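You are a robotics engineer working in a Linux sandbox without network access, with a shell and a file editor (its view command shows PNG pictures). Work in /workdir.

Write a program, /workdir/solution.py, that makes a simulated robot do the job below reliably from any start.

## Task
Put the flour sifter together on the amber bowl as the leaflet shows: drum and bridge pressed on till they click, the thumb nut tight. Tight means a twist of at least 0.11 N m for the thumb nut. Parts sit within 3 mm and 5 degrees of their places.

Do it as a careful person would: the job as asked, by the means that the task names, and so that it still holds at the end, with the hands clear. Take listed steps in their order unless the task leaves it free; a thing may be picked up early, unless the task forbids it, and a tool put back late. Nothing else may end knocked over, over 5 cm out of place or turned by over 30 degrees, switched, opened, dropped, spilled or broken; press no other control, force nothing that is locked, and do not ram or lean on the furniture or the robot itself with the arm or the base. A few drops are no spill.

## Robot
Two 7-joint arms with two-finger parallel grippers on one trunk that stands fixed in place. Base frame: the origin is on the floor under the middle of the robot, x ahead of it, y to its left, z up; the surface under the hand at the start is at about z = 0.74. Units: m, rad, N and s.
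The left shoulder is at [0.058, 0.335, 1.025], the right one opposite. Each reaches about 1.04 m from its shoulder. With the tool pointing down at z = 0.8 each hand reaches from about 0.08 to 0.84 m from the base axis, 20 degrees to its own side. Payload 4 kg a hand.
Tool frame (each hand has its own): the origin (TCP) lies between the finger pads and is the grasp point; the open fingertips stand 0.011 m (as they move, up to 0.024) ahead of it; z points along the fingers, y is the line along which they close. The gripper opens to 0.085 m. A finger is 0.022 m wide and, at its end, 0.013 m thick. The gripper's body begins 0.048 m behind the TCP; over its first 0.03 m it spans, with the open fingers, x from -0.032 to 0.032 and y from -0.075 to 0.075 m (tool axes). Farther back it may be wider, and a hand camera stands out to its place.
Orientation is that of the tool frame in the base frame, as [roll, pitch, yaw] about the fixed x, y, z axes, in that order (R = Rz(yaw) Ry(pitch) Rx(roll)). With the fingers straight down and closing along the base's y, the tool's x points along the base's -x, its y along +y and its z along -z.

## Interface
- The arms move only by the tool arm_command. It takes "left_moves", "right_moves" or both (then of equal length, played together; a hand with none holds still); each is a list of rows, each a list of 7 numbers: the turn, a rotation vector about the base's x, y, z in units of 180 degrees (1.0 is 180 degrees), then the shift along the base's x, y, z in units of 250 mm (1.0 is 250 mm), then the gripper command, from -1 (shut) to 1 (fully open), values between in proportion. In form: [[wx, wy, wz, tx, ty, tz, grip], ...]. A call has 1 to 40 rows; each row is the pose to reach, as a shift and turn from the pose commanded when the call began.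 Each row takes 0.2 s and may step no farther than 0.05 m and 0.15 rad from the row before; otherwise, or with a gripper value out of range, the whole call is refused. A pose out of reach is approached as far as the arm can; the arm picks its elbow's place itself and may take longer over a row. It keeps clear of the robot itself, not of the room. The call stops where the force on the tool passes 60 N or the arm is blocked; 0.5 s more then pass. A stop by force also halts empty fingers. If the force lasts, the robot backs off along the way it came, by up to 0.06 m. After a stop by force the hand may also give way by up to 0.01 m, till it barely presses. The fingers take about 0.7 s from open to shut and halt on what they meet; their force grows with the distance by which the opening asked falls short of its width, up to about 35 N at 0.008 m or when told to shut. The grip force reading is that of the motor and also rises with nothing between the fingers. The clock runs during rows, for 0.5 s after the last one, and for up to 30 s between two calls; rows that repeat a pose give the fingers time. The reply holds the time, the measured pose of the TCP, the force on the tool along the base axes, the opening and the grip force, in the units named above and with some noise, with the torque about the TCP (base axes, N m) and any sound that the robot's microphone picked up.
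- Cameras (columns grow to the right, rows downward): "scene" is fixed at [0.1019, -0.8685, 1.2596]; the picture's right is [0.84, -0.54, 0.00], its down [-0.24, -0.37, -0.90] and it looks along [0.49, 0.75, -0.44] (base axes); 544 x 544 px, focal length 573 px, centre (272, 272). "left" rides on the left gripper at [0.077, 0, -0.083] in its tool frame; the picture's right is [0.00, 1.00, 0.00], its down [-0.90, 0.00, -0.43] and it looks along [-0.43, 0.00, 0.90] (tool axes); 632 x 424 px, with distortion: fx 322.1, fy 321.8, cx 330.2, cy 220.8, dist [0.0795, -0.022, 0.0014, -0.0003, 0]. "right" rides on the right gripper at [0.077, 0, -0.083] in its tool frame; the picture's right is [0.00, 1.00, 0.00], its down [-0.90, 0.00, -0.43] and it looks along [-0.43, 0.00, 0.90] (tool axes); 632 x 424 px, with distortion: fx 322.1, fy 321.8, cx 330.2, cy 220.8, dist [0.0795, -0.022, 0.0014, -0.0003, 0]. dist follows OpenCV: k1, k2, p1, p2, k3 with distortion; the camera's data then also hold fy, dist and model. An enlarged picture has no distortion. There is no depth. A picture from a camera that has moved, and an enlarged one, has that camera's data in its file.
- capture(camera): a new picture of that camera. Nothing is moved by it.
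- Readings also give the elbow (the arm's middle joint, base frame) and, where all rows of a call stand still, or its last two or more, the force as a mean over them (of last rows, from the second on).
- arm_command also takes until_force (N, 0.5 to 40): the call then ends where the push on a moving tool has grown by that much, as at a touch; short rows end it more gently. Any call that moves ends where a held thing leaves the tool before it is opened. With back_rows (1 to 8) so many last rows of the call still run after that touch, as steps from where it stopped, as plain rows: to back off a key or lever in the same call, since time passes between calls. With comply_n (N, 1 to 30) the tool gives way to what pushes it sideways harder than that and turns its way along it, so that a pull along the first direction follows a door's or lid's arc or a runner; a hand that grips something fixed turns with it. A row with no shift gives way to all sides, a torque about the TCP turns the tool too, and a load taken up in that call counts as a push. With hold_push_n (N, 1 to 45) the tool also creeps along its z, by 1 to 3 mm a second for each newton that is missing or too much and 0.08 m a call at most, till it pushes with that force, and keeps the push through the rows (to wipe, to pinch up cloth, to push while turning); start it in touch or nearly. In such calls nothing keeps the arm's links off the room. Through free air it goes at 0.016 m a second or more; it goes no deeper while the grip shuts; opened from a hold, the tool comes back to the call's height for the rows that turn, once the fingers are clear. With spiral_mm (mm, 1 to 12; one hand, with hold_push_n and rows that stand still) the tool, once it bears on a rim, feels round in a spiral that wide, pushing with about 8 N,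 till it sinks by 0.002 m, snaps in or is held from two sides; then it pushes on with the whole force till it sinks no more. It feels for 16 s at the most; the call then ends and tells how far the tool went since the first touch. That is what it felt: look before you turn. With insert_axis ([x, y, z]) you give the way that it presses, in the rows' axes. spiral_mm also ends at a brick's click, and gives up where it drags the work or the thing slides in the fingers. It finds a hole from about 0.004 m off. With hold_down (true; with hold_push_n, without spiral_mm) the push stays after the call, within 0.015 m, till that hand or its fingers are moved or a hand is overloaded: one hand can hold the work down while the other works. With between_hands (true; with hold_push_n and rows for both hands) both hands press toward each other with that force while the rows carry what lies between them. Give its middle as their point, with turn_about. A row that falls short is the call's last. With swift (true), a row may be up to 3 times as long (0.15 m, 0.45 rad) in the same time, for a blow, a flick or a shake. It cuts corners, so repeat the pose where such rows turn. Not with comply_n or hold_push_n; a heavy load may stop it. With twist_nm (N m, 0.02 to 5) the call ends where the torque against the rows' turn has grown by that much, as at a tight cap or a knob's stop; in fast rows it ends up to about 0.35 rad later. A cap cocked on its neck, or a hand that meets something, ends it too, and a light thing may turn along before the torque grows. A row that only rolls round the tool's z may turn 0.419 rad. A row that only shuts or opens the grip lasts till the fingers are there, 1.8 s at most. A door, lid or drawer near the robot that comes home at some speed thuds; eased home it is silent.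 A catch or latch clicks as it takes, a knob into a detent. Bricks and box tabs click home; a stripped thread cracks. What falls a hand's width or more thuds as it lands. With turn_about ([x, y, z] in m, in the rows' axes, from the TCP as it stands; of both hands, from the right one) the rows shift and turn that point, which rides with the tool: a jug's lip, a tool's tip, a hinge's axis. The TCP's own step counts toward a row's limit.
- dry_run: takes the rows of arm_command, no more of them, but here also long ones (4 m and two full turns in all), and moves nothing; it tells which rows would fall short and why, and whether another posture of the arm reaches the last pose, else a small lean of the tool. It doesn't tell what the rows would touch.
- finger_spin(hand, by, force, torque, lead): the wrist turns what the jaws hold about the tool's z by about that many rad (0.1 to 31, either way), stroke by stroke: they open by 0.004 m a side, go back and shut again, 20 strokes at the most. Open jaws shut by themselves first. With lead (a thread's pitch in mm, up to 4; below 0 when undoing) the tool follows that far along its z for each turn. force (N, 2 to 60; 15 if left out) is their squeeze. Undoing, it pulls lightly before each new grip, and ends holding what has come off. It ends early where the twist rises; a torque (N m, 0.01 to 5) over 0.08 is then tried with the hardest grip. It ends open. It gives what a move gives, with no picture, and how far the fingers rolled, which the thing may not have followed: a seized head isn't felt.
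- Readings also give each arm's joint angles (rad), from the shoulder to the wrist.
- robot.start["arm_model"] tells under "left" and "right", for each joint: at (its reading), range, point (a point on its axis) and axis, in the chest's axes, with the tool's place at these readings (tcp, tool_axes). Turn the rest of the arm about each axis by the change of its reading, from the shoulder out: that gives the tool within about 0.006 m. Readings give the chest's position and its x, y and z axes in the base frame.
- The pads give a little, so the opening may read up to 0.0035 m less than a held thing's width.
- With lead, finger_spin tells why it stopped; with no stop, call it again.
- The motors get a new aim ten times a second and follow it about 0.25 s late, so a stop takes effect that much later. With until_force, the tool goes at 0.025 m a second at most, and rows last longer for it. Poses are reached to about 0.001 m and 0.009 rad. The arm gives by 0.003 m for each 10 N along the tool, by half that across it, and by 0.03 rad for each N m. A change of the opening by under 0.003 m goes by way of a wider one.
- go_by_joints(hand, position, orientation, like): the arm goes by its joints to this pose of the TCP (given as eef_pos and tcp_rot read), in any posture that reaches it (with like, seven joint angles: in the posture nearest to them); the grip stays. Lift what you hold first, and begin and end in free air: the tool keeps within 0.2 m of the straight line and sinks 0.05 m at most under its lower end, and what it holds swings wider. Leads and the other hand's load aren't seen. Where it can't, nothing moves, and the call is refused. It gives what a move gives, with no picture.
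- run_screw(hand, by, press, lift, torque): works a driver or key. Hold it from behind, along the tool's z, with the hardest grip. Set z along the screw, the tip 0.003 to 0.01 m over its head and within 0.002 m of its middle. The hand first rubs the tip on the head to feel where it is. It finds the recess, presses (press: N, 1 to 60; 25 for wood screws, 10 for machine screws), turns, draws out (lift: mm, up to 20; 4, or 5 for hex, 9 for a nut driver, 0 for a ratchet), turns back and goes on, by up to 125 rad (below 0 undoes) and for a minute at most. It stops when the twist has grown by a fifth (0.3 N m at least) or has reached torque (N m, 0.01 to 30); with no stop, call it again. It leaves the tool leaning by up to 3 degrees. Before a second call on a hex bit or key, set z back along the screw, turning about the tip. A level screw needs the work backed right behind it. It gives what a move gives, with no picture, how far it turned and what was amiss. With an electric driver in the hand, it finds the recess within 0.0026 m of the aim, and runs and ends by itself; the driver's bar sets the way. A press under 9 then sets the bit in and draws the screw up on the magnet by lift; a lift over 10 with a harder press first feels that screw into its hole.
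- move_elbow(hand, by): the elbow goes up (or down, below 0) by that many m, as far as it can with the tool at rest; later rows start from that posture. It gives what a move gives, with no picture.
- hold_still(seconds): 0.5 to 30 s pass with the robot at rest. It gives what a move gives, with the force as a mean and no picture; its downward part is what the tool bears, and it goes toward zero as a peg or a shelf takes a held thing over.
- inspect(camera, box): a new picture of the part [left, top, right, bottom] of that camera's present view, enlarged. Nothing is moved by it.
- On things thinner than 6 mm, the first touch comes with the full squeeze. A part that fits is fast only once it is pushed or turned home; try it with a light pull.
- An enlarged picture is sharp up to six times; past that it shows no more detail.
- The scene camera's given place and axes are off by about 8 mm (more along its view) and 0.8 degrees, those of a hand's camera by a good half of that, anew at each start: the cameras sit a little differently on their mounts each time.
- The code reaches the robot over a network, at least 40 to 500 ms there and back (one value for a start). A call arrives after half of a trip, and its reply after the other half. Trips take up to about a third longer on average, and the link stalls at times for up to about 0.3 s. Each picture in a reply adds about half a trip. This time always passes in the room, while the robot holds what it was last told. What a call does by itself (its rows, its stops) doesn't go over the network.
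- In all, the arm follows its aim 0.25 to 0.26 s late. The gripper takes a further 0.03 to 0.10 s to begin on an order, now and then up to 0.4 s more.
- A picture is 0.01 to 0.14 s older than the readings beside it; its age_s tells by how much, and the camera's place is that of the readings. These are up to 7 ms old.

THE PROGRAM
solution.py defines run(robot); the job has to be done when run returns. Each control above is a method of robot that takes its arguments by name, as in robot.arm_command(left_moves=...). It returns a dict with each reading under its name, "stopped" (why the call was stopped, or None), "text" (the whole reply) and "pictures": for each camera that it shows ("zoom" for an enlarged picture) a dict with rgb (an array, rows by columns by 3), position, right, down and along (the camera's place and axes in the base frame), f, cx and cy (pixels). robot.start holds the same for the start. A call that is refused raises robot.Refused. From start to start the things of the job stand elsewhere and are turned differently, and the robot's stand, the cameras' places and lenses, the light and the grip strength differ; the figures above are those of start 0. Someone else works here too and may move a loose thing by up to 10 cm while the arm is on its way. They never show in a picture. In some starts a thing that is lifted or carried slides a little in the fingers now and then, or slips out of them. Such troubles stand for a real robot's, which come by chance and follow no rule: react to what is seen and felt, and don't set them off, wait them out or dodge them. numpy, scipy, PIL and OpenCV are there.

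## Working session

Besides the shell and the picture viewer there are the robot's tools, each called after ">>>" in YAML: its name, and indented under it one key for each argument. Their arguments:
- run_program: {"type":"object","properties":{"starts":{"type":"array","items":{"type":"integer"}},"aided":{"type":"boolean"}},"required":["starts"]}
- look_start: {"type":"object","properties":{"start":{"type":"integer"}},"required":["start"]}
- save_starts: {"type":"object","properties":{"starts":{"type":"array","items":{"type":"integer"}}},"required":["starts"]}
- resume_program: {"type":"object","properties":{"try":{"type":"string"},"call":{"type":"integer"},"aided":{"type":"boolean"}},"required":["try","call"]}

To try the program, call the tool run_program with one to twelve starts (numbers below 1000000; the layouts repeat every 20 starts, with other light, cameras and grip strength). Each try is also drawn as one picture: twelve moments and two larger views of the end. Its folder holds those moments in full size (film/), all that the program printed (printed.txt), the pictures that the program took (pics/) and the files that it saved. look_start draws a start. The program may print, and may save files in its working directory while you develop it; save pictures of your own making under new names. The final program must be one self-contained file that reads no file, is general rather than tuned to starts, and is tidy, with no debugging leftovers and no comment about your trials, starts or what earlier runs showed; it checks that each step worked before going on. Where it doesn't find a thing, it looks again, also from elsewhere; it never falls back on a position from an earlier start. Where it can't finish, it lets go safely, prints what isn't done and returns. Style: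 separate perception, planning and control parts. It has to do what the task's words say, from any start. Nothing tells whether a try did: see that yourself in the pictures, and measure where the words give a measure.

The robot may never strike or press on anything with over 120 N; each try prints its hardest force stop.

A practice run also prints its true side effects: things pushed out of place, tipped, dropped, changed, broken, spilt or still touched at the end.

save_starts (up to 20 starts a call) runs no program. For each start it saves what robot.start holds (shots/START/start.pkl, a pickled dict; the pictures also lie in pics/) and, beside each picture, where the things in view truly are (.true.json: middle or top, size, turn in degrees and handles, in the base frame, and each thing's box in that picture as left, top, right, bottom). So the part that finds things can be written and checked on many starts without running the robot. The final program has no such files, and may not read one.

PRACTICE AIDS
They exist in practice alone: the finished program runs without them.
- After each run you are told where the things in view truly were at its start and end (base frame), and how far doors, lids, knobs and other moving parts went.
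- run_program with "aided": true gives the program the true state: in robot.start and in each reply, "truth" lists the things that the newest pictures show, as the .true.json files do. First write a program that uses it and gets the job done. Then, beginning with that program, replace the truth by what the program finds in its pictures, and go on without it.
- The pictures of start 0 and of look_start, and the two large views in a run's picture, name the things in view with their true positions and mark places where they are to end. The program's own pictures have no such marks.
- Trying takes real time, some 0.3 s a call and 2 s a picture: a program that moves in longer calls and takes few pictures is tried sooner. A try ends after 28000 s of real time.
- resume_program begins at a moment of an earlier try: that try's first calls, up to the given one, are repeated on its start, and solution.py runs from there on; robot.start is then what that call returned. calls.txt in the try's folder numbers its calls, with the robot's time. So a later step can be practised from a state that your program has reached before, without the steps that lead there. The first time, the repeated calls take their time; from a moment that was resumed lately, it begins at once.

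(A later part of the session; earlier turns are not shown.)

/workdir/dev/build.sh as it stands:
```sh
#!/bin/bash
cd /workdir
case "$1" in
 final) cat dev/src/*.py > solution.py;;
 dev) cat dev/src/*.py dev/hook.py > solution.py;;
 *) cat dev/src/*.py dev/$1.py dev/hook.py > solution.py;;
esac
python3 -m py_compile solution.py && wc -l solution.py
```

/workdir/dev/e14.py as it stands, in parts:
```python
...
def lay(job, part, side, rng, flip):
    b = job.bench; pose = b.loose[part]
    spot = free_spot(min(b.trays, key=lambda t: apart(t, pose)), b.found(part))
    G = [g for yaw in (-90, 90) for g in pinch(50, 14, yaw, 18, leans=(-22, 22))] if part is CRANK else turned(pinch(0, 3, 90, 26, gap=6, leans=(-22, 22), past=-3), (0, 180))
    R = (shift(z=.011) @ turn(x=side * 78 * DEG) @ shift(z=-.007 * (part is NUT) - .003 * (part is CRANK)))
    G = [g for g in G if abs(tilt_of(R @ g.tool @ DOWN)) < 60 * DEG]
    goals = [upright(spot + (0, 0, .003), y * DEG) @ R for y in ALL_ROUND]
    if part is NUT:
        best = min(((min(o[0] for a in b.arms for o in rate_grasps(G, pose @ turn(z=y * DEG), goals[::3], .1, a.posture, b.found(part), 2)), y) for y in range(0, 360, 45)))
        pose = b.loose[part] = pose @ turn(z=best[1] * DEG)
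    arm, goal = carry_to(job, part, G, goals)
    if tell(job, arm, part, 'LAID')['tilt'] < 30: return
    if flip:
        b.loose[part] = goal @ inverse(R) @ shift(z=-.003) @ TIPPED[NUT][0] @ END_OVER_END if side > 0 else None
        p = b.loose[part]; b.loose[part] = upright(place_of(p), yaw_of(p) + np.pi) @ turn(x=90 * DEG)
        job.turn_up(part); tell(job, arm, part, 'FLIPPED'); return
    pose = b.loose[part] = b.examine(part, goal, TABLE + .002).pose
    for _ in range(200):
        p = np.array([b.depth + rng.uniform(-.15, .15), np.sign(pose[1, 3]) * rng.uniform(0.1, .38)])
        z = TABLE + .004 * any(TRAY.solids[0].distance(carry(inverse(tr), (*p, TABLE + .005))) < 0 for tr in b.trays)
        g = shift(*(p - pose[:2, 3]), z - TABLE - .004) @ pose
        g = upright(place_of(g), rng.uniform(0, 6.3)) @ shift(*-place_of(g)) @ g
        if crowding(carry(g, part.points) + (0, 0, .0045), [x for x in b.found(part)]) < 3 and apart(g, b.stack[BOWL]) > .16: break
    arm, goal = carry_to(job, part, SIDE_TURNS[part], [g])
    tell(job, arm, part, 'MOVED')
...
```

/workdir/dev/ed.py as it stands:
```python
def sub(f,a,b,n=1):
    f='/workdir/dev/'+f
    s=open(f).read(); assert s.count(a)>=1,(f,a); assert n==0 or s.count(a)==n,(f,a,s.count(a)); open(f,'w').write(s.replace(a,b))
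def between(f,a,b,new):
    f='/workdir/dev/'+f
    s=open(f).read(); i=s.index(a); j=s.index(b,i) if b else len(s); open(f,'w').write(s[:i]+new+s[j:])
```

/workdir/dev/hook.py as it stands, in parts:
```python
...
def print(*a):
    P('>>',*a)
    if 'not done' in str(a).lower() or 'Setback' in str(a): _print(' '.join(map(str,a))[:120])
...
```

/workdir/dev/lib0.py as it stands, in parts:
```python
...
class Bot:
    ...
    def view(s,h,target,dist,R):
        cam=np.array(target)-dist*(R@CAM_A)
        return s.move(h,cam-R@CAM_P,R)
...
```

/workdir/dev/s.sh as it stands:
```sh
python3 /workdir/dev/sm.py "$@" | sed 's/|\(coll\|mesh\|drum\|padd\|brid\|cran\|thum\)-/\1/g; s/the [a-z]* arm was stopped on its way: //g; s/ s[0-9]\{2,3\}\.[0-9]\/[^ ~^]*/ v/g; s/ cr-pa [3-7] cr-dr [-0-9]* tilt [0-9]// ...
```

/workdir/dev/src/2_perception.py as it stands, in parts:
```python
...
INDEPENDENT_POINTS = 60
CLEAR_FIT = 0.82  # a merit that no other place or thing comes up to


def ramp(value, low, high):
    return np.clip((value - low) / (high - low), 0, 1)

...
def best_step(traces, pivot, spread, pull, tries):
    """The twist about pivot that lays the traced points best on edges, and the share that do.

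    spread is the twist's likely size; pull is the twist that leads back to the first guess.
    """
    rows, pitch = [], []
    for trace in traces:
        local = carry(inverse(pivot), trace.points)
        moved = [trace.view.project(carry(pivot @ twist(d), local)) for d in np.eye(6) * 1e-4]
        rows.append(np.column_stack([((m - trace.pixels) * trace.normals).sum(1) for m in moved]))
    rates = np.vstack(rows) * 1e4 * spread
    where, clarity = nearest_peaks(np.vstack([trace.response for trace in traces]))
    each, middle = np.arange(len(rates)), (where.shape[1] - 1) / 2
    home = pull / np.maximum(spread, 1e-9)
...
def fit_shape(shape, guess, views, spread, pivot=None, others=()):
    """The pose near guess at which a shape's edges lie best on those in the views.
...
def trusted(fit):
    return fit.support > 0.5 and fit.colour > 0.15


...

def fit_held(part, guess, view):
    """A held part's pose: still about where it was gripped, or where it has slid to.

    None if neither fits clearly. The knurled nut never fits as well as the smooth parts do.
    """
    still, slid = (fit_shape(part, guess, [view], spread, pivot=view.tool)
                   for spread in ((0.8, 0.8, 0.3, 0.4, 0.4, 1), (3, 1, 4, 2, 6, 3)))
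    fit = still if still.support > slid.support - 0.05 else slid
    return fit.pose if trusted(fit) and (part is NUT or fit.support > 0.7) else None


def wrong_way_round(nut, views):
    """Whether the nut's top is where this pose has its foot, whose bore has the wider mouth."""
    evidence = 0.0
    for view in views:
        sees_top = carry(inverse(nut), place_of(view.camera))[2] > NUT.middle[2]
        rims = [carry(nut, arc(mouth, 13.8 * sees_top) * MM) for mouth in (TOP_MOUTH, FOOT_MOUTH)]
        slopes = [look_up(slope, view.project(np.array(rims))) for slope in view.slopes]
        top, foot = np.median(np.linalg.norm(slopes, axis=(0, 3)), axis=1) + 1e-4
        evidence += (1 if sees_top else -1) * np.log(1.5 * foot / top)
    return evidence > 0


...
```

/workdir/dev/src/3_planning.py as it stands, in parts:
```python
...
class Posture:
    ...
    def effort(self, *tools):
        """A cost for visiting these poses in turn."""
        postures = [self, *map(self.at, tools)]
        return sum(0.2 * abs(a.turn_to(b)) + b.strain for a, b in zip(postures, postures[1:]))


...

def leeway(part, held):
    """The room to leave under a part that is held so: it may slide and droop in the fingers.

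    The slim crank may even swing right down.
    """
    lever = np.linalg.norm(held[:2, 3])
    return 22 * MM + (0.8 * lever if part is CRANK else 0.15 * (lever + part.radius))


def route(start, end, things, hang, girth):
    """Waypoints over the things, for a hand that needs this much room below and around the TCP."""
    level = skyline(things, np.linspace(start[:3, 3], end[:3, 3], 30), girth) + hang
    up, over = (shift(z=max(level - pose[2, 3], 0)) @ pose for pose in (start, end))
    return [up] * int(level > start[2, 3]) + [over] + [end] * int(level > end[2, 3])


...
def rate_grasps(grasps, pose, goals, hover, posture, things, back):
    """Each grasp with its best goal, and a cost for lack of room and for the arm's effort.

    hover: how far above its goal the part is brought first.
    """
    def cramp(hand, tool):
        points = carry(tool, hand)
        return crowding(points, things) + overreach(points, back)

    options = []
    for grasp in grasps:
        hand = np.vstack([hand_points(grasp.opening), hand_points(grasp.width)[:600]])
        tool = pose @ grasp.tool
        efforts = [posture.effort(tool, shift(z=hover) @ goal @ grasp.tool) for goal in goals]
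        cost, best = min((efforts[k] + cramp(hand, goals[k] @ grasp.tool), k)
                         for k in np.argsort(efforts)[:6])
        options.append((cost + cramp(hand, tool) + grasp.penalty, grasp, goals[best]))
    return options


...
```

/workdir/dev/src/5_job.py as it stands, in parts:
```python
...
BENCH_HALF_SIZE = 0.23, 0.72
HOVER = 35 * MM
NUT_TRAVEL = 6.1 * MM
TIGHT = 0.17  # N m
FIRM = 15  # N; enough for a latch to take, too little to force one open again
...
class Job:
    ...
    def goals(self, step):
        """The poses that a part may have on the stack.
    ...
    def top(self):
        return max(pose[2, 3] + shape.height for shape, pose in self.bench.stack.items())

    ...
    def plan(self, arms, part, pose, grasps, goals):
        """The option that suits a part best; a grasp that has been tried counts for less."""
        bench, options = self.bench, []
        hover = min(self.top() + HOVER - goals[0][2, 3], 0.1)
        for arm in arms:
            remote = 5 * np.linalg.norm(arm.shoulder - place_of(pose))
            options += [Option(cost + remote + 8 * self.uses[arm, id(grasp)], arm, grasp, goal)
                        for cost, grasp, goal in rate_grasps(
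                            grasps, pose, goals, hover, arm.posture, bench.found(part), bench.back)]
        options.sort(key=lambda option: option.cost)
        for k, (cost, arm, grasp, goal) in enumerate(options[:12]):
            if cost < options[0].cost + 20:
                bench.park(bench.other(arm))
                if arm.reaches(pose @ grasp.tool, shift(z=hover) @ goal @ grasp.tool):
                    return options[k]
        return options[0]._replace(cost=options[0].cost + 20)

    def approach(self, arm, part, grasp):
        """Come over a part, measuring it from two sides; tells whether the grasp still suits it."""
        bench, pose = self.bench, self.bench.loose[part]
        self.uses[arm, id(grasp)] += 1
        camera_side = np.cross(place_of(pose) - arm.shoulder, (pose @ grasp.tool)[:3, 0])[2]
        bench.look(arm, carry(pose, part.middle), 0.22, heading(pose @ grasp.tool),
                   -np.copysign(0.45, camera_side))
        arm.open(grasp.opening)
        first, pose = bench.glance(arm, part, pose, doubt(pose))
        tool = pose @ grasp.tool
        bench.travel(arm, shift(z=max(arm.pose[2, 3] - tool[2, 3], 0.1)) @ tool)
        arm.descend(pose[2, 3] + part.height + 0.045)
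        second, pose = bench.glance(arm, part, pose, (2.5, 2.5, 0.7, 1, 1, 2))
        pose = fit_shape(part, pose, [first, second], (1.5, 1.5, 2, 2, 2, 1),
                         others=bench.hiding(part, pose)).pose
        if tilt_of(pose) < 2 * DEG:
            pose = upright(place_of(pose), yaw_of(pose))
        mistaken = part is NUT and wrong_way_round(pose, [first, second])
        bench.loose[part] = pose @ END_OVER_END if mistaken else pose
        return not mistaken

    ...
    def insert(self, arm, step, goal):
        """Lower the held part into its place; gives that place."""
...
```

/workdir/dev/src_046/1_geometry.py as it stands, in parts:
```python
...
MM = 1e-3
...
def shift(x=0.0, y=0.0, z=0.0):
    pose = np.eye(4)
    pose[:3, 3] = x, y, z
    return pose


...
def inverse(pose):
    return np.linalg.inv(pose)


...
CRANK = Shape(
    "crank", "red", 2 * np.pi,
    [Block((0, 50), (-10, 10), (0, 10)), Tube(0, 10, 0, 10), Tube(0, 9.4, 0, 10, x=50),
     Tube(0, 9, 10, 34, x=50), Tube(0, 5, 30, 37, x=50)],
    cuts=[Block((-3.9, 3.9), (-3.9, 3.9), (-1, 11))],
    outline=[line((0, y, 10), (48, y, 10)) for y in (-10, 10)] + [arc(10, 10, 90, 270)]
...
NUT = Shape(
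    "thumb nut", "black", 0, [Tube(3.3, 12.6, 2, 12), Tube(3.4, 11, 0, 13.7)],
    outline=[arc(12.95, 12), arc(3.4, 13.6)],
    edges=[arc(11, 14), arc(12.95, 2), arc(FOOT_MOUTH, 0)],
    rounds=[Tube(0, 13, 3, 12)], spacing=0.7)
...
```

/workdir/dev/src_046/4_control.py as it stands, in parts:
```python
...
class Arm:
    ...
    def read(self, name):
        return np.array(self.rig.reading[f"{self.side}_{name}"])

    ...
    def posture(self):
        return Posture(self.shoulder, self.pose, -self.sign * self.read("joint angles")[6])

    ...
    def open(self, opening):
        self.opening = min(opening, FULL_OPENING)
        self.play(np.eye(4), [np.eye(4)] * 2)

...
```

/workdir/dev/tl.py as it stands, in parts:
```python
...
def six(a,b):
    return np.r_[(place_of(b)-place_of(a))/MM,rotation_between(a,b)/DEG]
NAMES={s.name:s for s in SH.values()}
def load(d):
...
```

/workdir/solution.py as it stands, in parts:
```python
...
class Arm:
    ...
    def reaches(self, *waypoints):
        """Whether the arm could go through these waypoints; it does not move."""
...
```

```bash
cd /workdir; dev/s.sh '052_*' | cut -c1-520; f=runs/052_start736/out.txt; n=$(grep -n "paddle is not in the" $f | head -1 | cut -d: -f1); sed -n "$((n-5)),$((n))p" $f | cut -c1-200;  f=runs/052_start728/out.txt; n=$(grep -n "crank is not in the" $f | head -1 | cut -d: -f1); sed -n "$((n-5)),$((n))p" $f | cut -c1-200; n=$(grep -n "met something" $f | head -1 | cut -d: -f1); sed -n "$((n-4)),$((n))p" $f | cut -c1-200; grep ">> info" $f
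```

```text
723 colll meshl drumr* paddr bridl i2.4/0.8/5.4 s0.6/6.2/0.4 i0.8/-0.1/3.1* cranr v cranr48.8^ v thumr^ v thumr14.7 thumr29.6 v [the crank is not to be seen.] cranr51.9 cranr45.0 v~ cranr43.4 cranr30.4 v~ cranr42.8 cranr30.6 v~ cranr42.5 cranr30.4 v~ cranr43.2 cranr33.3 v~ cranr42.5 cranr37.6 v [the crank cannot be stood up.]~ cranr40.4 cranr38.2 v~ cranr43.3 cranr38.5 v~ cranr42.7 cranr40.6 v~ cranr42.7 cranr41.2 v~ cranr43.3 cranr45.9 i2.8/2.7/9.1 v cranr thumr thumr thumr24.2 v thumr22.7 thumr29.6 v thumr thumr 
726~ SHORT colll meshl drumr i7.1/6.6/6.7* paddr s0.3/9.4/0.4 i0.4/5.7/1.0 s0.7/4.2/0.3 s3.9/3.8/0.3 i3.1/2.4/1.0 bridl* cranr^ v cranr16.0 v thumr9.8 v thumr14.7 thumr29.6 v [the crank is not to be seen.] cranr16.8 cranr30.2 v~ cranr64.7 SHORT SHORT [the right arm finds no way.] v~ cranr64.5 SHORT SHORT [the right arm finds no way.] v~ cranr64.5 i0.5/2.5/2.5 SHORT SHORT [the right arm finds no way.] v~ cranr65.0 SHORT SHORT [the right arm finds no way.] v~ cranr64.7 SHORT SHORT [the right arm finds no way.] [Not d
728 colll meshl [the mesh disc is not where it was.] meshl drumr i1.5/11.5/1.1 i4.4/-0.6/4.4* paddl bridl^ i0.5/-0.3/4.5*~ cranr v cranr55.4 v thumr v thumr14.8 thumr29.4 v [the crank is not to be seen.] cranl55.8 cranl63.5 cranr54.8 cranr62.6 [the right hand met something on its way down.] cranl54.5 cranl66.1 cranr61.0 cranr65.3 [the crank is not in the fingers as it was.] v cranl59.9 cranl66.0 cranr65.6 cranr65.2 i10.6/-3.9/8.6 v cranl i1.1/2.5/3.7^ thumr thumr thumr25.6^^ v thumr22.8 thumr29.4 v thumr i0.1/-3.1/
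730 colll i0.8/5.0/1.0 meshl drumr* paddr bridl* cranr11.1^ v cranr66.1 SHORT SHORT SHORT v thumr^ v thuml16.3 thuml30.5 thumr15.2 thumr29.7 v [the crank is not to be seen.] cranr16.3 cranr29.1 v cranr thumr thuml12.3 thuml24.5 thumr thumr23.7^ v thumr24.7 thumr29.2 v thumr thuml r39!  0 2 3
736~ colll s0.1/5.8/0.4 i1.6/4.3/1.3 meshl drumr [the drum is not where it was.] drumr i1.4/2.3/3.1* paddr i4.5/5.5/2.4 [the paddle is not in the fingers as it was.] v paddr s2.6/-0.4/0.4 bridl* cranr v cranr15.0 v thumr12.2^^ v thumr15.3^ v [the crank is not to be seen.] cranr14.3 cranr29.7 [stopped in row 7 (right hand): the held thi] cranr i1.0/2.3/3.4~ thuml337.8~ thuml96.2 thumr15.5 thumr33.1 SHORT^ v thumr18.2 thuml r38!  2 0 3
739 colll meshl drumr i5.2/2.6/6.3* paddr i0.7/5.1/0.3 bridl*~ cranr127.7 SHORT SHORT [Setback in lay the right arm finds no way] SHORT thumr^^ v thumr47.5 v [the crank is not to be seen.] cranr i5.4/3.5/8.6 thumr52.9 thumr51.5 v thumr15.4 thumr30.0^ v thumr thumr r39!  0 1 4
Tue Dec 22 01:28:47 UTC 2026
>> in hand [ 3.87  2.34  5.49 -2.32  0.61  0.37]
  c241 t455 arm_co r 24  p[629.4  26.9 975.4] f[-0.5, 0.1, -1.1] w10.2 q[ 0.8  0.8  0.6  1.  -0.6  1.3  0.6] e1.31 
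    fit#191 paddle v[59] at[635.8  35.4 898. ] yaw1.1 tilt0.5 d[-0.7  0.7  0.   0.2  0.1  0.7] sup0.60 col0.61
    fit#192 paddle v[59] at[633.3  35.7 898.7] yaw1.0 tilt2.0 d[-3.1  1.   0.6  1.6  1.   0.6] sup0.68 col0.64
>> in hand [0. 0. 0. 0. 0. 0.]
>> Setback: the paddle is not in the fingers as it was.
  c451 t772 arm_co l 2  p[422.3 -75.9 777.9] f[0.2, 3.7, 9.6] w17.6 q[ 1.   0.7  0.1  1.8  0.3  0.3 -0.7] e1.33 
  c452 t773 arm_co l 4  p[420.4 -75.5 786.9] f[-0.5, -0.3, -0.2] w17.6 q[ 1.   0.7  0.1  1.8  0.3  0.4 -0.7] e1.34 
    fit#327 crank v[103] at[ 422.7 -134.5  762.8] yaw61.6 tilt91.5 d[-0.2  0.  -0.2  0.3 -0.  -0.9] sup0.47 col0.52
    fit#328 crank v[103] at[ 423.2 -134.2  756.4] yaw61.4 tilt84.8 d[ 0.3  0.3 -6.6  4.   5.6 -1.1] sup0.25 col0.56
>> in hand [0. 0. 0. 0. 0. 0.]
>> Setback: the crank is not in the fingers as it was.
    fit#319 crank v[92] at[ 425.  -135.4  754. ] yaw62.6 tilt92.9 d[-1.  -2.1  0.2  0.  -0.8  0.2] sup0.97 col0.84
    fit#320 crank v[91, 92] at[ 425.  -135.4  754. ] yaw62.5 tilt92.5 d[-0.  -0.  -0.1  0.1  0.4 -0.1] sup0.92 col0.73
  c406 t703 arm_co r 2  p[421.5 -77.  835.4] f[-0.1, -0.3, -0.3] w35.8 q[ 0.7  0.6 -0.2  2.   0.6  0.7  1.3] e1.38 
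  c407 t708 arm_co r 22 {'until_force': 4} p[421.3 -75.9 774. ] f[-0.4, 0.3, 1.0] w36.5 q[ 0.8  0.7 -0.1  2.   0.7  0.5  1.2] e1.35 | stopped in row 22 (right hand): the force on the tool changed by a
>> Setback: the right hand met something on its way down.
>> info LAID crank [0.527, -0.131, 0.754] tilt 92 yaw -1.0 call 287
>> info MOVED crank [0.42, -0.104, 0.754] tilt 92 yaw 63.0 call 313
>> info LAID thumb nut [0.502, -0.252, 0.757] tilt 90 yaw 15.0 call 334
>> info FLIPPED thumb nut [0.5, -0.249, 0.751] tilt 180 yaw 0.0 call 356
```

```bash
cd /workdir; f=runs/052_start723/out.txt; grep ">> info" $f; sed -n '/crank is not to be seen/,$p' $f | grep -E "option|>> grasp|fit#.*crank v\[[0-9]+, [0-9]+\]|DRY" | grep -B3 -A3 -m4 ">> grasp" | cut -c1-190; cat > dev/t_held2.py <<'E'
exec(open('/workdir/dev/tl.py').read())
for d in [x for a in sys.argv[1:] for x in sorted(glob.glob('/workdir/runs/'+a))]:
    if not os.path.exists(d+'/log.pkl'): continue
    V,L=load(d)
    for i,(a,b) in enumerate(zip(L,L[1:])):
        if tuple(a['spread'])==(0.8, 0.8, 0.3, 0.4, 0.4, 1) and a['shape']!='thumb nut':
            c=a if a['fit'][1]>b['fit'][1]-.05 else b
            if c['fit'][1]<.82:
                v=V[a['views'][0]]; S=NAMES[a['shape']]; g=a['guess']
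                f=fit_shape(S,c['fit'][0],[v],(3,1,4,2,6,3),pivot=v.tool)
                h=fit_shape(S,g,[v],(6,1,8,4,12,6),pivot=v.tool)
                print(d[-12:],i,a['shape'],f"{c['fit'][1]:.2f}",six(g,c['fit'][0]).round(),f"again {f.support:.2f}",six(g,f.pose).round(),f"wide {h.support:.2f}",six(g,h.pose).round())
E
python3 dev/t_held2.py '02[6-9]*' '030*' '033*' '037*' '043*' '044*' '045*' '052*'
```

```text
>> info LAID crank [0.627, -0.371, 0.754] tilt 92 yaw 2.0 call 253
>> info MOVED crank [0.653, -0.307, 0.754] tilt 92 yaw 148.0 call 283
>> info LAID thumb nut [0.53, -0.447, 0.757] tilt 90 yaw -30.0 call 304
>> info FLIPPED thumb nut [0.53, -0.455, 0.751] tilt 180 yaw -75.0 call 326
    fit#246 crank v[80, 81] at[ 672.  -332.7  752.5] yaw148.5 tilt69.8 d[-3.8 -1.7  0.5  6.8 -3.8 -1.6] sup0.56 col0.64
    fit#247 crank v[80, 81] at[ 687.1 -261.   746.9] yaw-177.9 tilt71.1 d[-0.8  4.  -5.1  9.1 -1.1  0.5] sup0.50 col0.04
  option right 48.6 [ 50.  19.  30. -58.  58.  76.]
>> grasp crank 51.9 right
  option right 41.7 [ 50.  19.  20. -80.  80.  62.]
>> grasp crank 45.0 right
    fit#253 crank v[82, 83] at[ 665.  -335.2  754.7] yaw148.4 tilt92.2 d[ 0.1  0.2  0.4  0.2 -0.4  0. ] sup0.96 col0.64
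  option right 12.4 [ 50.  19.  30. -58. -58. -76.]
   DRY right hand would fall short: row 25, 26, 27, 28, 29 (row 25: joint 6 at its end (1 is at the shoulder); short by 0.008 m and 0.175 rad; another posture of the arm reaches the last pos
>> grasp crank 43.4 right
  option right 27.3 [ 50.  20.  27. -69. -69. -69.]
>> grasp crank 30.4 right
    fit#258 crank v[85, 86] at[ 602.4 -350.3  754.3] yaw147.8 tilt92.2 d[-0.3  0.   0.4 -0.  -0.1  0. ] sup0.96 col0.63
  option right 11.8 [ 50.  19.  30. -58. -58. -76.]
   DRY right hand would fall short: row 14, 15, 16, 17, 18 (row 14: joint 6 at its end (1 is at the shoulder); short by 0.008 m and 0.175 rad; another posture of the arm reaches the last pos
028_start301 177 paddle 0.33 [-0.  0. -0.  0. -0. -0.] again 0.34 [-6. 10. -1.  7.  4. -2.] wide 0.35 [ 2.  5.  4.  3. -1. -6.]
044_start609 207 bridge 0.79 [ 0. -0. -0. -0. -0. -0.] again 0.81 [ 0. -0. -1. -0. -0. -0.] wide 0.80 [ 0. -1. -1. -0. -0. -0.]
045_start617 211 mesh disc 0.80 [-0.  0.  0.  0. -0.  0.] again 0.79 [-0.  0.  0. -0. -0.  0.] wide 0.77 [-0.  0.  0.  0.  2. -1.]
052_start728 327 crank 0.47 [-0.  0. -0.  0. -0. -1.] again 0.26 [ 0.  0. -6.  4.  6. -1.] wide 0.94 [ 3. -2.  5. -1.  4. -0.]
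052_start728 335 crank 0.78 [ 9. -2.  7. -4.  4.  7.] again 0.79 [ 4. -3. 10. -6.  5.  4.] wide 0.85 [ 4. -1. 10. -6.  5.  4.]
052_start736 189 paddle 0.71 [ 4.  3. -4. -0. -2. -1.] again 0.69 [ 4.  3. -5. -1. -2. -1.] wide 0.68 [ 4.  3. -5. -0. -2. -1.]
052_start736 191 paddle 0.68 [-3.  1.  1.  2.  1.  1.] again 0.63 [-5. -1.  2.  2.  1.  1.] wide 0.89 [ -6.  -1. -14.   3.   0.   1.]
```

```bash
cd /workdir; cat > dev/t_held3.py <<'E'
exec(open('/workdir/dev/tl.py').read())
from multiprocessing import Pool
def one(d):
    out=[];n=0
    if not os.path.exists(d+'/log.pkl'): return 0,[]
    V,L=load(d)
    for i,(a,b) in enumerate(zip(L,L[1:])):
        if tuple(a['spread'])==(0.8, 0.8, 0.3, 0.4, 0.4, 1):
            c=a if a['fit'][1]>b['fit'][1]-.05 else b; n+=1
            v=V[a['views'][0]]; S=NAMES[a['shape']]; g=a['guess']
            h=fit_shape(S,g,[v],(6,1,8,4,12,6),pivot=v.tool)
            if h.support>c['fit'][1]+.05: out.append(f"{d[-12:]} {i} {a['shape']} {c['fit'][1]:.2f} {six(g,c['fit'][0]).round()} wide {h.support:.2f} {six(g,h.pose).round()}")
    return n,out
ds=[x for a in sys.argv[1:] for x in sorted(glob.glob('/workdir/runs/'+a))]
with Pool(4) as p: r=p.map(one,ds)
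print(sum(x[0] for x in r)); [print(l) for x in r for l in x[1]]
E
OMP_NUM_THREADS=1 timeout 560 python3 dev/t_held3.py '030*' '033*' '037*' '043*' '044*' '045*' '052*'
```

```text
802
030_start317 141 mesh disc 0.86 [ 0.  0. -0. -0. -0.  0.] wide 0.92 [ 0.  0. -1.  0.  1. -1.]
030_start318 149 crank 0.86 [-0.  0. -0. -0.  0. -0.] wide 0.93 [-1. -0. -2.  0.  4. -0.]
033_start502 172 mesh disc 0.83 [ 0. -0.  0. -0. -0.  0.] wide 0.88 [ 0. -0.  0. -0.  2. -1.]
037_start523 155 mesh disc 0.85 [-0.  0. -0. -0. -0.  0.] wide 0.92 [-0.  1. -1.  0.  0.  2.]
044_start603 179 mesh disc 0.89 [ 1. -0.  0. -0. -0.  0.] wide 0.95 [ 1. -0. -0.  0. -2. -1.]
052_start726 185 paddle 0.84 [ 1. -1. -6. -1. -1. -0.] wide 0.92 [  0.   0. -10.  -1.  -1.  -0.]
052_start728 327 crank 0.47 [-0.  0. -0.  0. -0. -1.] wide 0.94 [ 3. -2.  5. -1.  4. -0.]
052_start728 335 crank 0.78 [ 9. -2.  7. -4.  4.  7.] wide 0.85 [ 4. -1. 10. -6.  5.  4.]
052_start736 191 paddle 0.68 [-3.  1.  1.  2.  1.  1.] wide 0.89 [ -6.  -1. -14.   3.   0.   1.]
052_start739 263 thumb nut 0.53 [-0. -0. -0.  0. -0.  0.] wide 0.60 [-0. -0. -1.  2.  0.  0.]
```

```bash
cd /workdir; python3 - <<'E'
import sys; sys.path.insert(0,'dev')
from ed import *
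between('src/2_perception.py','def fit_held','def wrong_way_round','''def fit_held(part, guess, view):
    """A held part's pose: still about where it was gripped, or where it has slid to.

    None if it fits nowhere clearly. The knurled nut never fits as well as the smooth parts do.
    """
    fits = [(fit_shape(part, guess, [view], spread, pivot=view.tool), handicap)
            for spread, handicap in SLIDES]
    fit, _ = max(fits, key=lambda pair: pair[0].support - pair[1])
    return fit.pose if trusted(fit) and (part is NUT or fit.support > 0.7) else None


''')
sub('src/2_perception.py','''CLEAR_FIT = 0.82  # a merit that no other place or thing comes up to
''','''CLEAR_FIT = 0.82  # a merit that no other place or thing comes up to
# How far a held part may have slid (a spread for fit_shape), and how much better it must then fit.
SLIDES = [((0.8, 0.8, 0.3, 0.4, 0.4, 1), 0.0), ((3, 1, 4, 2, 6, 3), 0.05),
          ((6, 1, 8, 4, 12, 6), 0.09)]
''')
between('src/3_planning.py','def leeway','def route','''def leeway(part, held):
    """The room to leave under a part that is held so: it may slide and droop in the fingers.

    The slim crank may even swing right down.
    """
    lever = np.linalg.norm(held[:2, 3])
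    return max(22 * MM + 0.15 * (lever + part.radius), 1.2 * lever * (part is CRANK))


''')
sub('src/3_planning.py','''    hover: how far above its goal the part is brought first.
''','''    hover: gives, for a grasp, the shift above its goal to which the part is brought first.
''')
sub('src/3_planning.py','''        tool = pose @ grasp.tool
        efforts = [posture.effort(tool, shift(z=hover) @ goal @ grasp.tool) for goal in goals]
''','''        tool, above = pose @ grasp.tool, hover(grasp)
        efforts = [posture.effort(tool, above @ goal @ grasp.tool) for goal in goals]
''')
sub('src/5_job.py','''        bench, options = self.bench, []
        hover = min(self.top() + HOVER - goals[0][2, 3], 0.1)
''','''        def hover(grasp):
            level = self.top() + leeway(part, inverse(grasp.tool)) + 4 * MM
            return shift(z=min(level - goals[0][2, 3], 0.1))

        bench, options = self.bench, []
''')
sub('src/5_job.py','shift(z=hover) @ goal @ grasp.tool','hover(grasp) @ goal @ grasp.tool')
sub('src/5_job.py','HOVER = 35 * MM\n','')
sub('e14.py','goals[::3], .1,','goals[::3], lambda g: shift(z=.1),')
E
dev/build.sh dev; awk 'length>100{print FILENAME": "FNR}' dev/src/*.py
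```

```text
1872 solution.py
```

>>> run_program:
  starts: [740,743,746,748,750,751,756,759]
  aided: true

```text
start 740: the program ran to its end; ended at 801 s after 347 calls; force stops 0; side effects: none; picture: runs/053_start740/film.png
truly, at the start (base frame, m): amber bowl middle [0.548, -0.069, 0.77], turned -65.0 degrees; sifter collar middle [0.407, 0.228, 0.757], turned -94.0 degrees; mesh disc middle [0.572, 0.183, 0.754], turned -91.0 degrees; sifter paddle middle [0.588, -0.373, 0.79], turned 3.0 degrees; sifter crank middle [0.617, -0.516, 0.762], turned 179.0 degrees; sifter drum middle [0.441, -0.406, 0.775], turned -170.0 degrees; sifter bridge middle [0.542, 0.385, 0.755], turned 43.0 degrees; thumb nut middle [0.474, -0.235, 0.747], turned 153.0 degrees; drum tray middle [0.51, -0.395, 0.746], turned -90.0 degrees; mesh tray middle [0.494, 0.224, 0.746], turned -91.0 degrees; sifter leaflet middle [0.792, -0.09, 0.873], turned -90.0 degrees
truly, at the end (base frame, m): amber bowl middle [0.547, -0.07, 0.77], turned -66.0 degrees; sifter collar middle [0.546, -0.069, 0.803], turned -93.0 degrees; mesh disc middle [0.546, -0.07, 0.813], turned -92.0 degrees; sifter paddle middle [0.547, -0.069, 0.853], turned 0.0 degrees; sifter crank middle [0.547, -0.042, 0.894], turned 90.0 degrees; sifter drum middle [0.546, -0.088, 0.837], turned -180.0 degrees; sifter bridge middle [0.546, -0.069, 0.865], turned 0.0 degrees; thumb nut middle [0.547, -0.068, 0.895], turned 154.0 degrees; drum tray middle [0.51, -0.395, 0.746], turned -90.0 degrees; mesh tray middle [0.494, 0.224, 0.746], turned -91.0 degrees
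Setback: the collar is not where it was.

start 743: the program ran to its end; ended at 825 s after 369 calls; force stops 0; side effects: none; picture: runs/053_start743/film.png
truly, at the start (base frame, m): amber bowl middle [0.611, -0.11, 0.77], turned 34.0 degrees; sifter collar middle [0.472, 0.174, 0.757], turned -90.0 degrees; mesh disc middle [0.619, 0.207, 0.754], turned -176.0 degrees; sifter paddle middle [0.628, -0.392, 0.79], turned -173.0 degrees; sifter crank middle [0.628, -0.477, 0.762], turned 3.0 degrees; sifter drum middle [0.417, -0.34, 0.775], turned 76.0 degrees; sifter bridge middle [0.474, 0.32, 0.756], turned 44.0 degrees; thumb nut middle [0.453, -0.485, 0.751], turned 59.0 degrees; drum tray middle [0.544, -0.4, 0.746], turned -87.0 degrees; mesh tray middle [0.549, 0.215, 0.746], turned -90.0 degrees; sifter leaflet middle [0.847, -0.094, 0.873], turned -91.0 degrees
truly, at the end (base frame, m): amber bowl middle [0.61, -0.11, 0.77], turned 34.0 degrees; sifter collar middle [0.609, -0.111, 0.803], turned -90.0 degrees; mesh disc middle [0.608, -0.111, 0.813], turned -176.0 degrees; sifter paddle middle [0.609, -0.11, 0.853], turned 180.0 degrees; sifter crank middle [0.609, -0.084, 0.894], turned 90.0 degrees; sifter drum middle [0.609, -0.13, 0.837], turned 180.0 degrees; sifter bridge middle [0.609, -0.111, 0.865], turned 179.0 degrees; thumb nut middle [0.609, -0.11, 0.895], turned 42.0 degrees; drum tray middle [0.544, -0.4, 0.746], turned -87.0 degrees
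Setback: the paddle is not where it was.

start 746: the program ran to its end; ended at 781 s after 364 calls; force stops 0; side effects: none; picture: runs/053_start746/film.png
truly, at the start (base frame, m): amber bowl middle [0.643, 0.015, 0.77], turned -55.0 degrees; sifter collar middle [0.469, 0.224, 0.757], turned -91.0 degrees; mesh disc middle [0.648, 0.245, 0.754], turned 76.0 degrees; sifter paddle middle [0.657, -0.284, 0.79], turned 102.0 degrees; sifter crank middle [0.665, -0.461, 0.762], turned 145.0 degrees; sifter drum middle [0.462, -0.301, 0.775], turned -47.0 degrees; sifter bridge middle [0.612, 0.383, 0.757], turned 143.0 degrees; thumb nut middle [0.639, -0.521, 0.747], turned -15.0 degrees; drum tray middle [0.549, -0.362, 0.746], turned -92.0 degrees; mesh tray middle [0.547, 0.262, 0.746], turned -91.0 degrees; sifter leaflet middle [0.849, -0.029, 0.873], turned -90.0 degrees
truly, at the end (base frame, m): amber bowl middle [0.643, 0.015, 0.77], turned -55.0 degrees; sifter collar middle [0.642, 0.016, 0.803], turned -107.0 degrees; mesh disc middle [0.64, 0.016, 0.813], turned 74.0 degrees; sifter paddle middle [0.641, 0.016, 0.853], turned 178.0 degrees; sifter crank middle [0.643, 0.043, 0.894], turned 88.0 degrees; sifter drum middle [0.641, -0.003, 0.837], turned 179.0 degrees; sifter bridge middle [0.642, 0.016, 0.865], turned 179.0 degrees; thumb nut middle [0.642, 0.017, 0.895], turned -16.0 degrees; drum tray middle [0.549, -0.362, 0.746], turned -92.0 degrees; mesh tray middle [0.547, 0.262, 0.746], turned -91.0 degrees
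Setback: the right arm finds no way.

start 748: the program ran to its end; ended at 762 s after 343 calls; force stops 0; side effects: none; picture: runs/053_start748/film.png
truly, at the start (base frame, m): amber bowl middle [0.388, 0.149, 0.77], turned 76.0 degrees; sifter collar middle [0.38, 0.377, 0.757], turned -89.0 degrees; mesh disc middle [0.547, 0.405, 0.754], turned 6.0 degrees; sifter paddle middle [0.565, 0.029, 0.786], turned -172.0 degrees; sifter crank middle [0.526, -0.298, 0.762], turned 162.0 degrees; sifter drum middle [0.319, -0.192, 0.775], turned 82.0 degrees; sifter bridge middle [0.367, 0.537, 0.757], turned 86.0 degrees; thumb nut middle [0.386, -0.297, 0.751], turned -30.0 degrees; mesh tray middle [0.457, 0.418, 0.746], turned -89.0 degrees; drum tray middle [0.442, -0.201, 0.746], turned -90.0 degrees; sifter leaflet middle [0.742, 0.11, 0.873], turned -90.0 degrees
truly, at the end (base frame, m): amber bowl middle [0.389, 0.148, 0.77], turned 76.0 degrees; sifter collar middle [0.389, 0.147, 0.803], turned -90.0 degrees; mesh disc middle [0.389, 0.147, 0.813], turned 8.0 degrees; sifter paddle middle [0.389, 0.147, 0.853], turned 178.0 degrees; sifter crank middle [0.388, 0.12, 0.894], turned -92.0 degrees; sifter drum middle [0.39, 0.166, 0.837], turned -2.0 degrees; sifter bridge middle [0.389, 0.147, 0.865], turned 178.0 degrees; thumb nut middle [0.389, 0.146, 0.895], turned -27.0 degrees; mesh tray middle [0.457, 0.418, 0.746], turned -89.0 degrees; drum tray middle [0.442, -0.201, 0.746], turned -90.0 degrees

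start 750: the program ran to its end; ended at 741 s after 323 calls; force stops 0; side effects: none; picture: runs/053_start750/film.png
truly, at the start (base frame, m): amber bowl middle [0.36, 0.087, 0.77], turned 59.0 degrees; sifter collar middle [0.28, 0.438, 0.757], turned -88.0 degrees; mesh disc middle [0.479, 0.422, 0.754], turned 134.0 degrees; sifter paddle middle [0.457, -0.183, 0.79], turned 87.0 degrees; sifter crank middle [0.346, -0.367, 0.758], turned 167.0 degrees; sifter drum middle [0.33, -0.159, 0.775], turned 179.0 degrees; sifter bridge middle [0.483, 0.215, 0.751], turned 176.0 degrees; thumb nut middle [0.501, -0.377, 0.747], turned -18.0 degrees; mesh tray middle [0.389, 0.419, 0.746], turned -91.0 degrees; drum tray middle [0.407, -0.187, 0.746], turned -91.0 degrees; sifter leaflet middle [0.695, 0.092, 0.873], turned -91.0 degrees
truly, at the end (base frame, m): amber bowl middle [0.36, 0.086, 0.77], turned 59.0 degrees; sifter collar middle [0.362, 0.086, 0.803], turned -88.0 degrees; mesh disc middle [0.362, 0.086, 0.813], turned 136.0 degrees; sifter paddle middle [0.361, 0.086, 0.853], turned 92.0 degrees; sifter crank middle [0.362, 0.059, 0.894], turned -88.0 degrees; sifter drum middle [0.362, 0.105, 0.837], turned 0.0 degrees; sifter bridge middle [0.362, 0.086, 0.865], turned 180.0 degrees; thumb nut middle [0.361, 0.085, 0.895], turned -16.0 degrees; mesh tray middle [0.389, 0.419, 0.746], turned -91.0 degrees

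start 751: the program ran to its end; ended at 716 s after 330 calls; force stops 0; side effects: none; picture: runs/053_start751/film.png
truly, at the start (base frame, m): amber bowl middle [0.577, -0.086, 0.77], turned 143.0 degrees; sifter collar middle [0.439, 0.273, 0.757], turned 74.0 degrees; mesh disc middle [0.636, 0.182, 0.754], turned 95.0 degrees; sifter paddle middle [0.643, -0.337, 0.79], turned -89.0 degrees; sifter crank middle [0.621, -0.524, 0.762], turned 178.0 degrees; sifter drum middle [0.48, -0.415, 0.775], turned 8.0 degrees; sifter bridge middle [0.627, 0.344, 0.755], turned -17.0 degrees; thumb nut middle [0.625, -0.439, 0.751], turned -86.0 degrees; mesh tray middle [0.544, 0.24, 0.746], turned -91.0 degrees; drum tray middle [0.542, -0.395, 0.746], turned -92.0 degrees; sifter leaflet middle [0.836, -0.065, 0.873], turned -90.0 degrees
truly, at the end (base frame, m): amber bowl middle [0.577, -0.086, 0.77], turned 143.0 degrees; sifter collar middle [0.576, -0.086, 0.803], turned 42.0 degrees; mesh disc middle [0.575, -0.087, 0.813], turned 93.0 degrees; sifter paddle middle [0.576, -0.086, 0.853], turned -92.0 degrees; sifter crank middle [0.577, -0.059, 0.894], turned 88.0 degrees; sifter drum middle [0.575, -0.105, 0.837], turned 178.0 degrees; sifter bridge middle [0.576, -0.086, 0.865], turned -2.0 degrees; thumb nut middle [0.576, -0.085, 0.895], turned -86.0 degrees; drum tray middle [0.542, -0.395, 0.746], turned -92.0 degrees; mesh tray middle [0.544, 0.24, 0.746], turned -91.0 degrees

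start 756: the program ran to its end; ended at 762 s after 310 calls; force stops 0; side effects: none; picture: runs/053_start756/film.png
truly, at the start (base frame, m): amber bowl middle [0.637, 0.034, 0.77], turned 37.0 degrees; sifter collar middle [0.505, 0.29, 0.757], turned -59.0 degrees; mesh disc middle [0.697, 0.335, 0.754], turned -179.0 degrees; sifter paddle middle [0.723, -0.283, 0.79], turned -72.0 degrees; sifter crank middle [0.652, -0.386, 0.762], turned -23.0 degrees; sifter drum middle [0.529, -0.251, 0.775], turned -89.0 degrees; sifter bridge middle [0.584, 0.488, 0.755], turned -131.0 degrees; thumb nut middle [0.69, -0.174, 0.751], turned -110.0 degrees; mesh tray middle [0.61, 0.315, 0.746], turned -90.0 degrees; drum tray middle [0.607, -0.296, 0.746], turned -90.0 degrees; sifter leaflet middle [0.892, 0.01, 0.873], turned -90.0 degrees
truly, at the end (base frame, m): amber bowl middle [0.638, 0.035, 0.77], turned 36.0 degrees; sifter collar middle [0.639, 0.035, 0.803], turned -59.0 degrees; mesh disc middle [0.639, 0.035, 0.813], turned -179.0 degrees; sifter paddle middle [0.639, 0.034, 0.853], turned -90.0 degrees; sifter crank middle [0.639, 0.008, 0.894], turned -89.0 degrees; sifter drum middle [0.639, 0.054, 0.837], turned 0.0 degrees; sifter bridge middle [0.639, 0.035, 0.865], turned -180.0 degrees; thumb nut middle [0.639, 0.034, 0.895], turned -111.0 degrees; mesh tray middle [0.61, 0.315, 0.746], turned -90.0 degrees; drum tray middle [0.607, -0.296, 0.746], turned -90.0 degrees

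start 759: the program ran to its end; ended at 769 s after 361 calls; force stops 0; side effects: none; picture: runs/053_start759/film.png
truly, at the start (base frame, m): amber bowl middle [0.455, -0.108, 0.77], turned 89.0 degrees; sifter collar middle [0.443, 0.194, 0.757], turned 30.0 degrees; mesh disc middle [0.631, 0.194, 0.754], turned -88.0 degrees; sifter paddle middle [0.631, -0.372, 0.79], turned -18.0 degrees; sifter crank middle [0.702, -0.185, 0.758], turned 79.0 degrees; sifter drum middle [0.466, -0.409, 0.775], turned -20.0 degrees; sifter bridge middle [0.62, 0.309, 0.755], turned 161.0 degrees; thumb nut middle [0.548, -0.597, 0.747], turned 30.0 degrees; mesh tray middle [0.551, 0.232, 0.746], turned -88.0 degrees; drum tray middle [0.56, -0.395, 0.746], turned -90.0 degrees
truly, at the end (base frame, m): amber bowl middle [0.455, -0.108, 0.77], turned 89.0 degrees; sifter collar middle [0.454, -0.108, 0.803], turned 32.0 degrees; mesh disc middle [0.454, -0.109, 0.813], turned -89.0 degrees; sifter paddle middle [0.454, -0.108, 0.853], turned -1.0 degrees; sifter crank middle [0.455, -0.081, 0.894], turned 89.0 degrees; sifter drum middle [0.454, -0.127, 0.837], turned 179.0 degrees; sifter bridge middle [0.454, -0.108, 0.865], turned 179.0 degrees; thumb nut middle [0.455, -0.107, 0.895], turned 30.0 degrees; drum tray middle [0.56, -0.395, 0.746], turned -90.0 degrees
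Setback: the collar is not where it was.
```

```bash
cd /workdir; dev/build.sh final; dev/s.sh '053_*' | cut -c1-330; f=runs/053_start746/out.txt; n=$(grep -n "finds no way" $f | head -1 | cut -d: -f1); sed -n "1,$((n+3))p" $f | tac | sed '/>> checked/q' | tac | grep -v "fit#" | cut -c1-250 | tail -22
```

```text
1771 solution.py
740 colll [the collar is not where it was.] colll meshl drumr* paddr i1.2/9.6/1.0 bridl* cranr i4.7/-0.0/5.9 thumr thumr r38!  0 0 4 [Done:]
743 colll meshl drumr* paddr [the paddle is not where it was.] paddr bridl* cranr thumr s0.9/2.6/0.1 thumr r39!  0 0 4 [Done:]
746 .. cranr12.7 SHORT SHORT [the right arm finds no way.] SHORT cranr10.0 thumr16.5 thumr r39!  0 -1 4 [Done:]
748~^ cal2.2 cal2.2 colll i2.8/-0.2/0.8 meshl drumr* paddl bridl^*~ cranr thumr thuml r39!  0 0 3 [Done:]
750 colll meshl drumr*^ paddr bridl* cranr9.3 thumr thuml^ r39!  0 2 3 [Done:]
751 colll meshl drumr i2.9/0.3/0.9* paddr bridl* cranr thumr thumr r38!  0 0 4 [Done:]
756 colll meshl drumr* paddr bridl i1.2/-0.1/4.1* cranr i4.0/0.6/5.4 i2.8/0.4/3.4 thumr27.7 thuml r38!  1 1 4 [Done:]
759 colll [the collar is not where it was.] colll meshl drumr* paddr i0.7/18.6/0.7 bridl i0.4/-0.7/5.2* cranr thumr thumr r38!  0 0 4 [Done:]
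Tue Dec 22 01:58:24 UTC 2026
>> checked bridge [ 0.    0.    0.36  0.22  0.02 -0.  ]
   TRUE bridge [0.643, 0.015, 0.865] 180.0 0 [0.854, 0.876]
  option left 342.3 [28.  0. 28.  0. 14.  0.]
  option right 9.2 [ 16.   0.  28. -22.   0. 179.]
  c224 t362 arm_co l 17  p[370.9 560.1 999.3] f[-0.6, 0.4, -0.9] w45.9 q[-0.2  0.3  0.6  1.8 -0.2  1.2  0.8] e1.43 
>> grasp crank 12.7 right
  c227 t367 arm_co r 25  p[ 564.3 -529.8  879.4] f[-0.6, -0.4, 0.4] w27.6 q[-0.3  1.   0.9  1.1 -1.   1.8 -1.8] e1.23 
  c228 t369 arm_co r 7  p[ 616.3 -521.2  848. ] f[0.3, 0.1, 0.3] w27.6 q[-0.2  1.   0.9  1.5 -1.4  1.5 -2.1] e1.25 
  c229 t370 arm_co r 2  p[ 616.2 -521.2  848. ] f[-0.8, -0.1, 0.7] w33.4 q[-0.2  1.   0.9  1.5 -1.4  1.5 -2.1] e1.25 
  c231 t374 arm_co r 23  p[ 627.8 -509.6  852.3] f[1.2, -0.5, 0.2] w33.4 q[-0.4  1.4  0.4  0.2 -0.7  2.1 -2. ] e1.11 | right hand out of reach, approached as far as the arm can: row 11 (row 11: joint 6 at its end (1 is at the shoulder); short by 0.00
  c232 t376 arm_co r 4  p[ 625.7 -509.8  876.1] f[-0.6, 0.2, -1.3] w33.4 q[-0.5  1.3 -0.4  0.2  0.   2.1 -2.1] e1.12 | right hand out of reach, approached as far as the arm can: row 1 (row 1: joint 6 at its end (1 is at the shoulder); short by 0.013 
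>> Setback: the right arm finds no way.
  c233 t378 arm_co r 2  p[ 625.6 -509.6  876.9] f[0.1, 0.7, -0.6] w47.8 q[-0.5  1.3 -0.4  0.2  0.   2.1 -2.1] e1.12 
  c234 t379 arm_co r 5  p[ 624.  -509.   887.2] f[-0.1, 0.0, -1.1] w47.8 q[-0.5  1.3 -0.4  0.2  0.   2.  -2.1] e1.14 | right hand out of reach, approached as far as the arm can: row 2 (row 2: joint 6 at its end (1 is at the shoulder); short by 0.009 
  c235 t384 arm_co r 22  p[ 370.7 -560.   999.8] f[0.2, -0.7, -0.2] w47.8 q[-1.3  0.4 -1.   1.7  0.3  1.2  0.3] e1.42 
```

```bash
cd /workdir; python3 - <<'E'
import sys; sys.path.insert(0,'dev')
from ed import *
sub('src/5_job.py','''        bench, options = self.bench, []
        for arm in arms:
''','''        bench, options = self.bench, []
        lift = shift(z=RUN_IN * (part in bench.loose))
        for arm in arms:
''')
sub('src/5_job.py','''                if arm.reaches(pose @ grasp.tool, hover(grasp) @ goal @ grasp.tool):
''','''                if arm.reaches(*(at @ grasp.tool for at in (lift @ pose, pose, hover(grasp) @ goal))):
''')
sub('src/5_job.py','''                if arm.reaches(*(at @ grasp.tool for at in (lift @ pose, pose, hover(grasp) @ goal))):
''','''                tool = pose @ grasp.tool
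                if arm.reaches(lift @ tool, tool, hover(grasp) @ goal @ grasp.tool):
''')
sub('src/5_job.py','tool[2, 3], 0.1)) @ tool)','tool[2, 3], RUN_IN)) @ tool)')
sub('src/5_job.py','NUT_TRAVEL = 6.1 * MM\n','RUN_IN = 0.1  # the hand comes straight down on a loose part from at least this high\nNUT_TRAVEL = 6.1 * MM\n')
sub('src/2_perception.py','rows, pitch = [], []','rows = []')
E
dev/build.sh final; awk 'length>100{print FILENAME": "FNR}' solution.py; grep -n -A24 "def plan(self, arms" solution.py; cp solution.py dev/final_054.py
```

```text
1774 solution.py
1441:    def plan(self, arms, part, pose, grasps, goals):
1442-        """The option that suits a part best; a grasp that has been tried counts for less."""
1443-        def hover(grasp):
1444-            level = self.top() + leeway(part, inverse(grasp.tool)) + 4 * MM
1445-            return shift(z=min(level - goals[0][2, 3], 0.1))
1446-
1447-        bench, options = self.bench, []
1448-        lift = shift(z=RUN_IN * (part in bench.loose))
1449-        for arm in arms:
1450-            remote = 5 * np.linalg.norm(arm.shoulder - place_of(pose))
1451-            options += [Option(cost + remote + 8 * self.uses[arm, id(grasp)], arm, grasp, goal)
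1452-                        for cost, grasp, goal in rate_grasps(
1453-                            grasps, pose, goals, hover, arm.posture, bench.found(part), bench.back)]
1454-        options.sort(key=lambda option: option.cost)
1455-        for k, (cost, arm, grasp, goal) in enumerate(options[:12]):
1456-            if cost < options[0].cost + 20:
1457-                bench.park(bench.other(arm))
1458-                tool = pose @ grasp.tool
1459-                if arm.reaches(lift @ tool, tool, hover(grasp) @ goal @ grasp.tool):
1460-                    return options[k]
1461-        return options[0]._replace(cost=options[0].cost + 20)
1462-
1463-    def approach(self, arm, part, grasp):
1464-        """Come over a part, measuring it from two sides; tells whether the grasp still suits it."""
1465-        bench, pose = self.bench, self.bench.loose[part]
```

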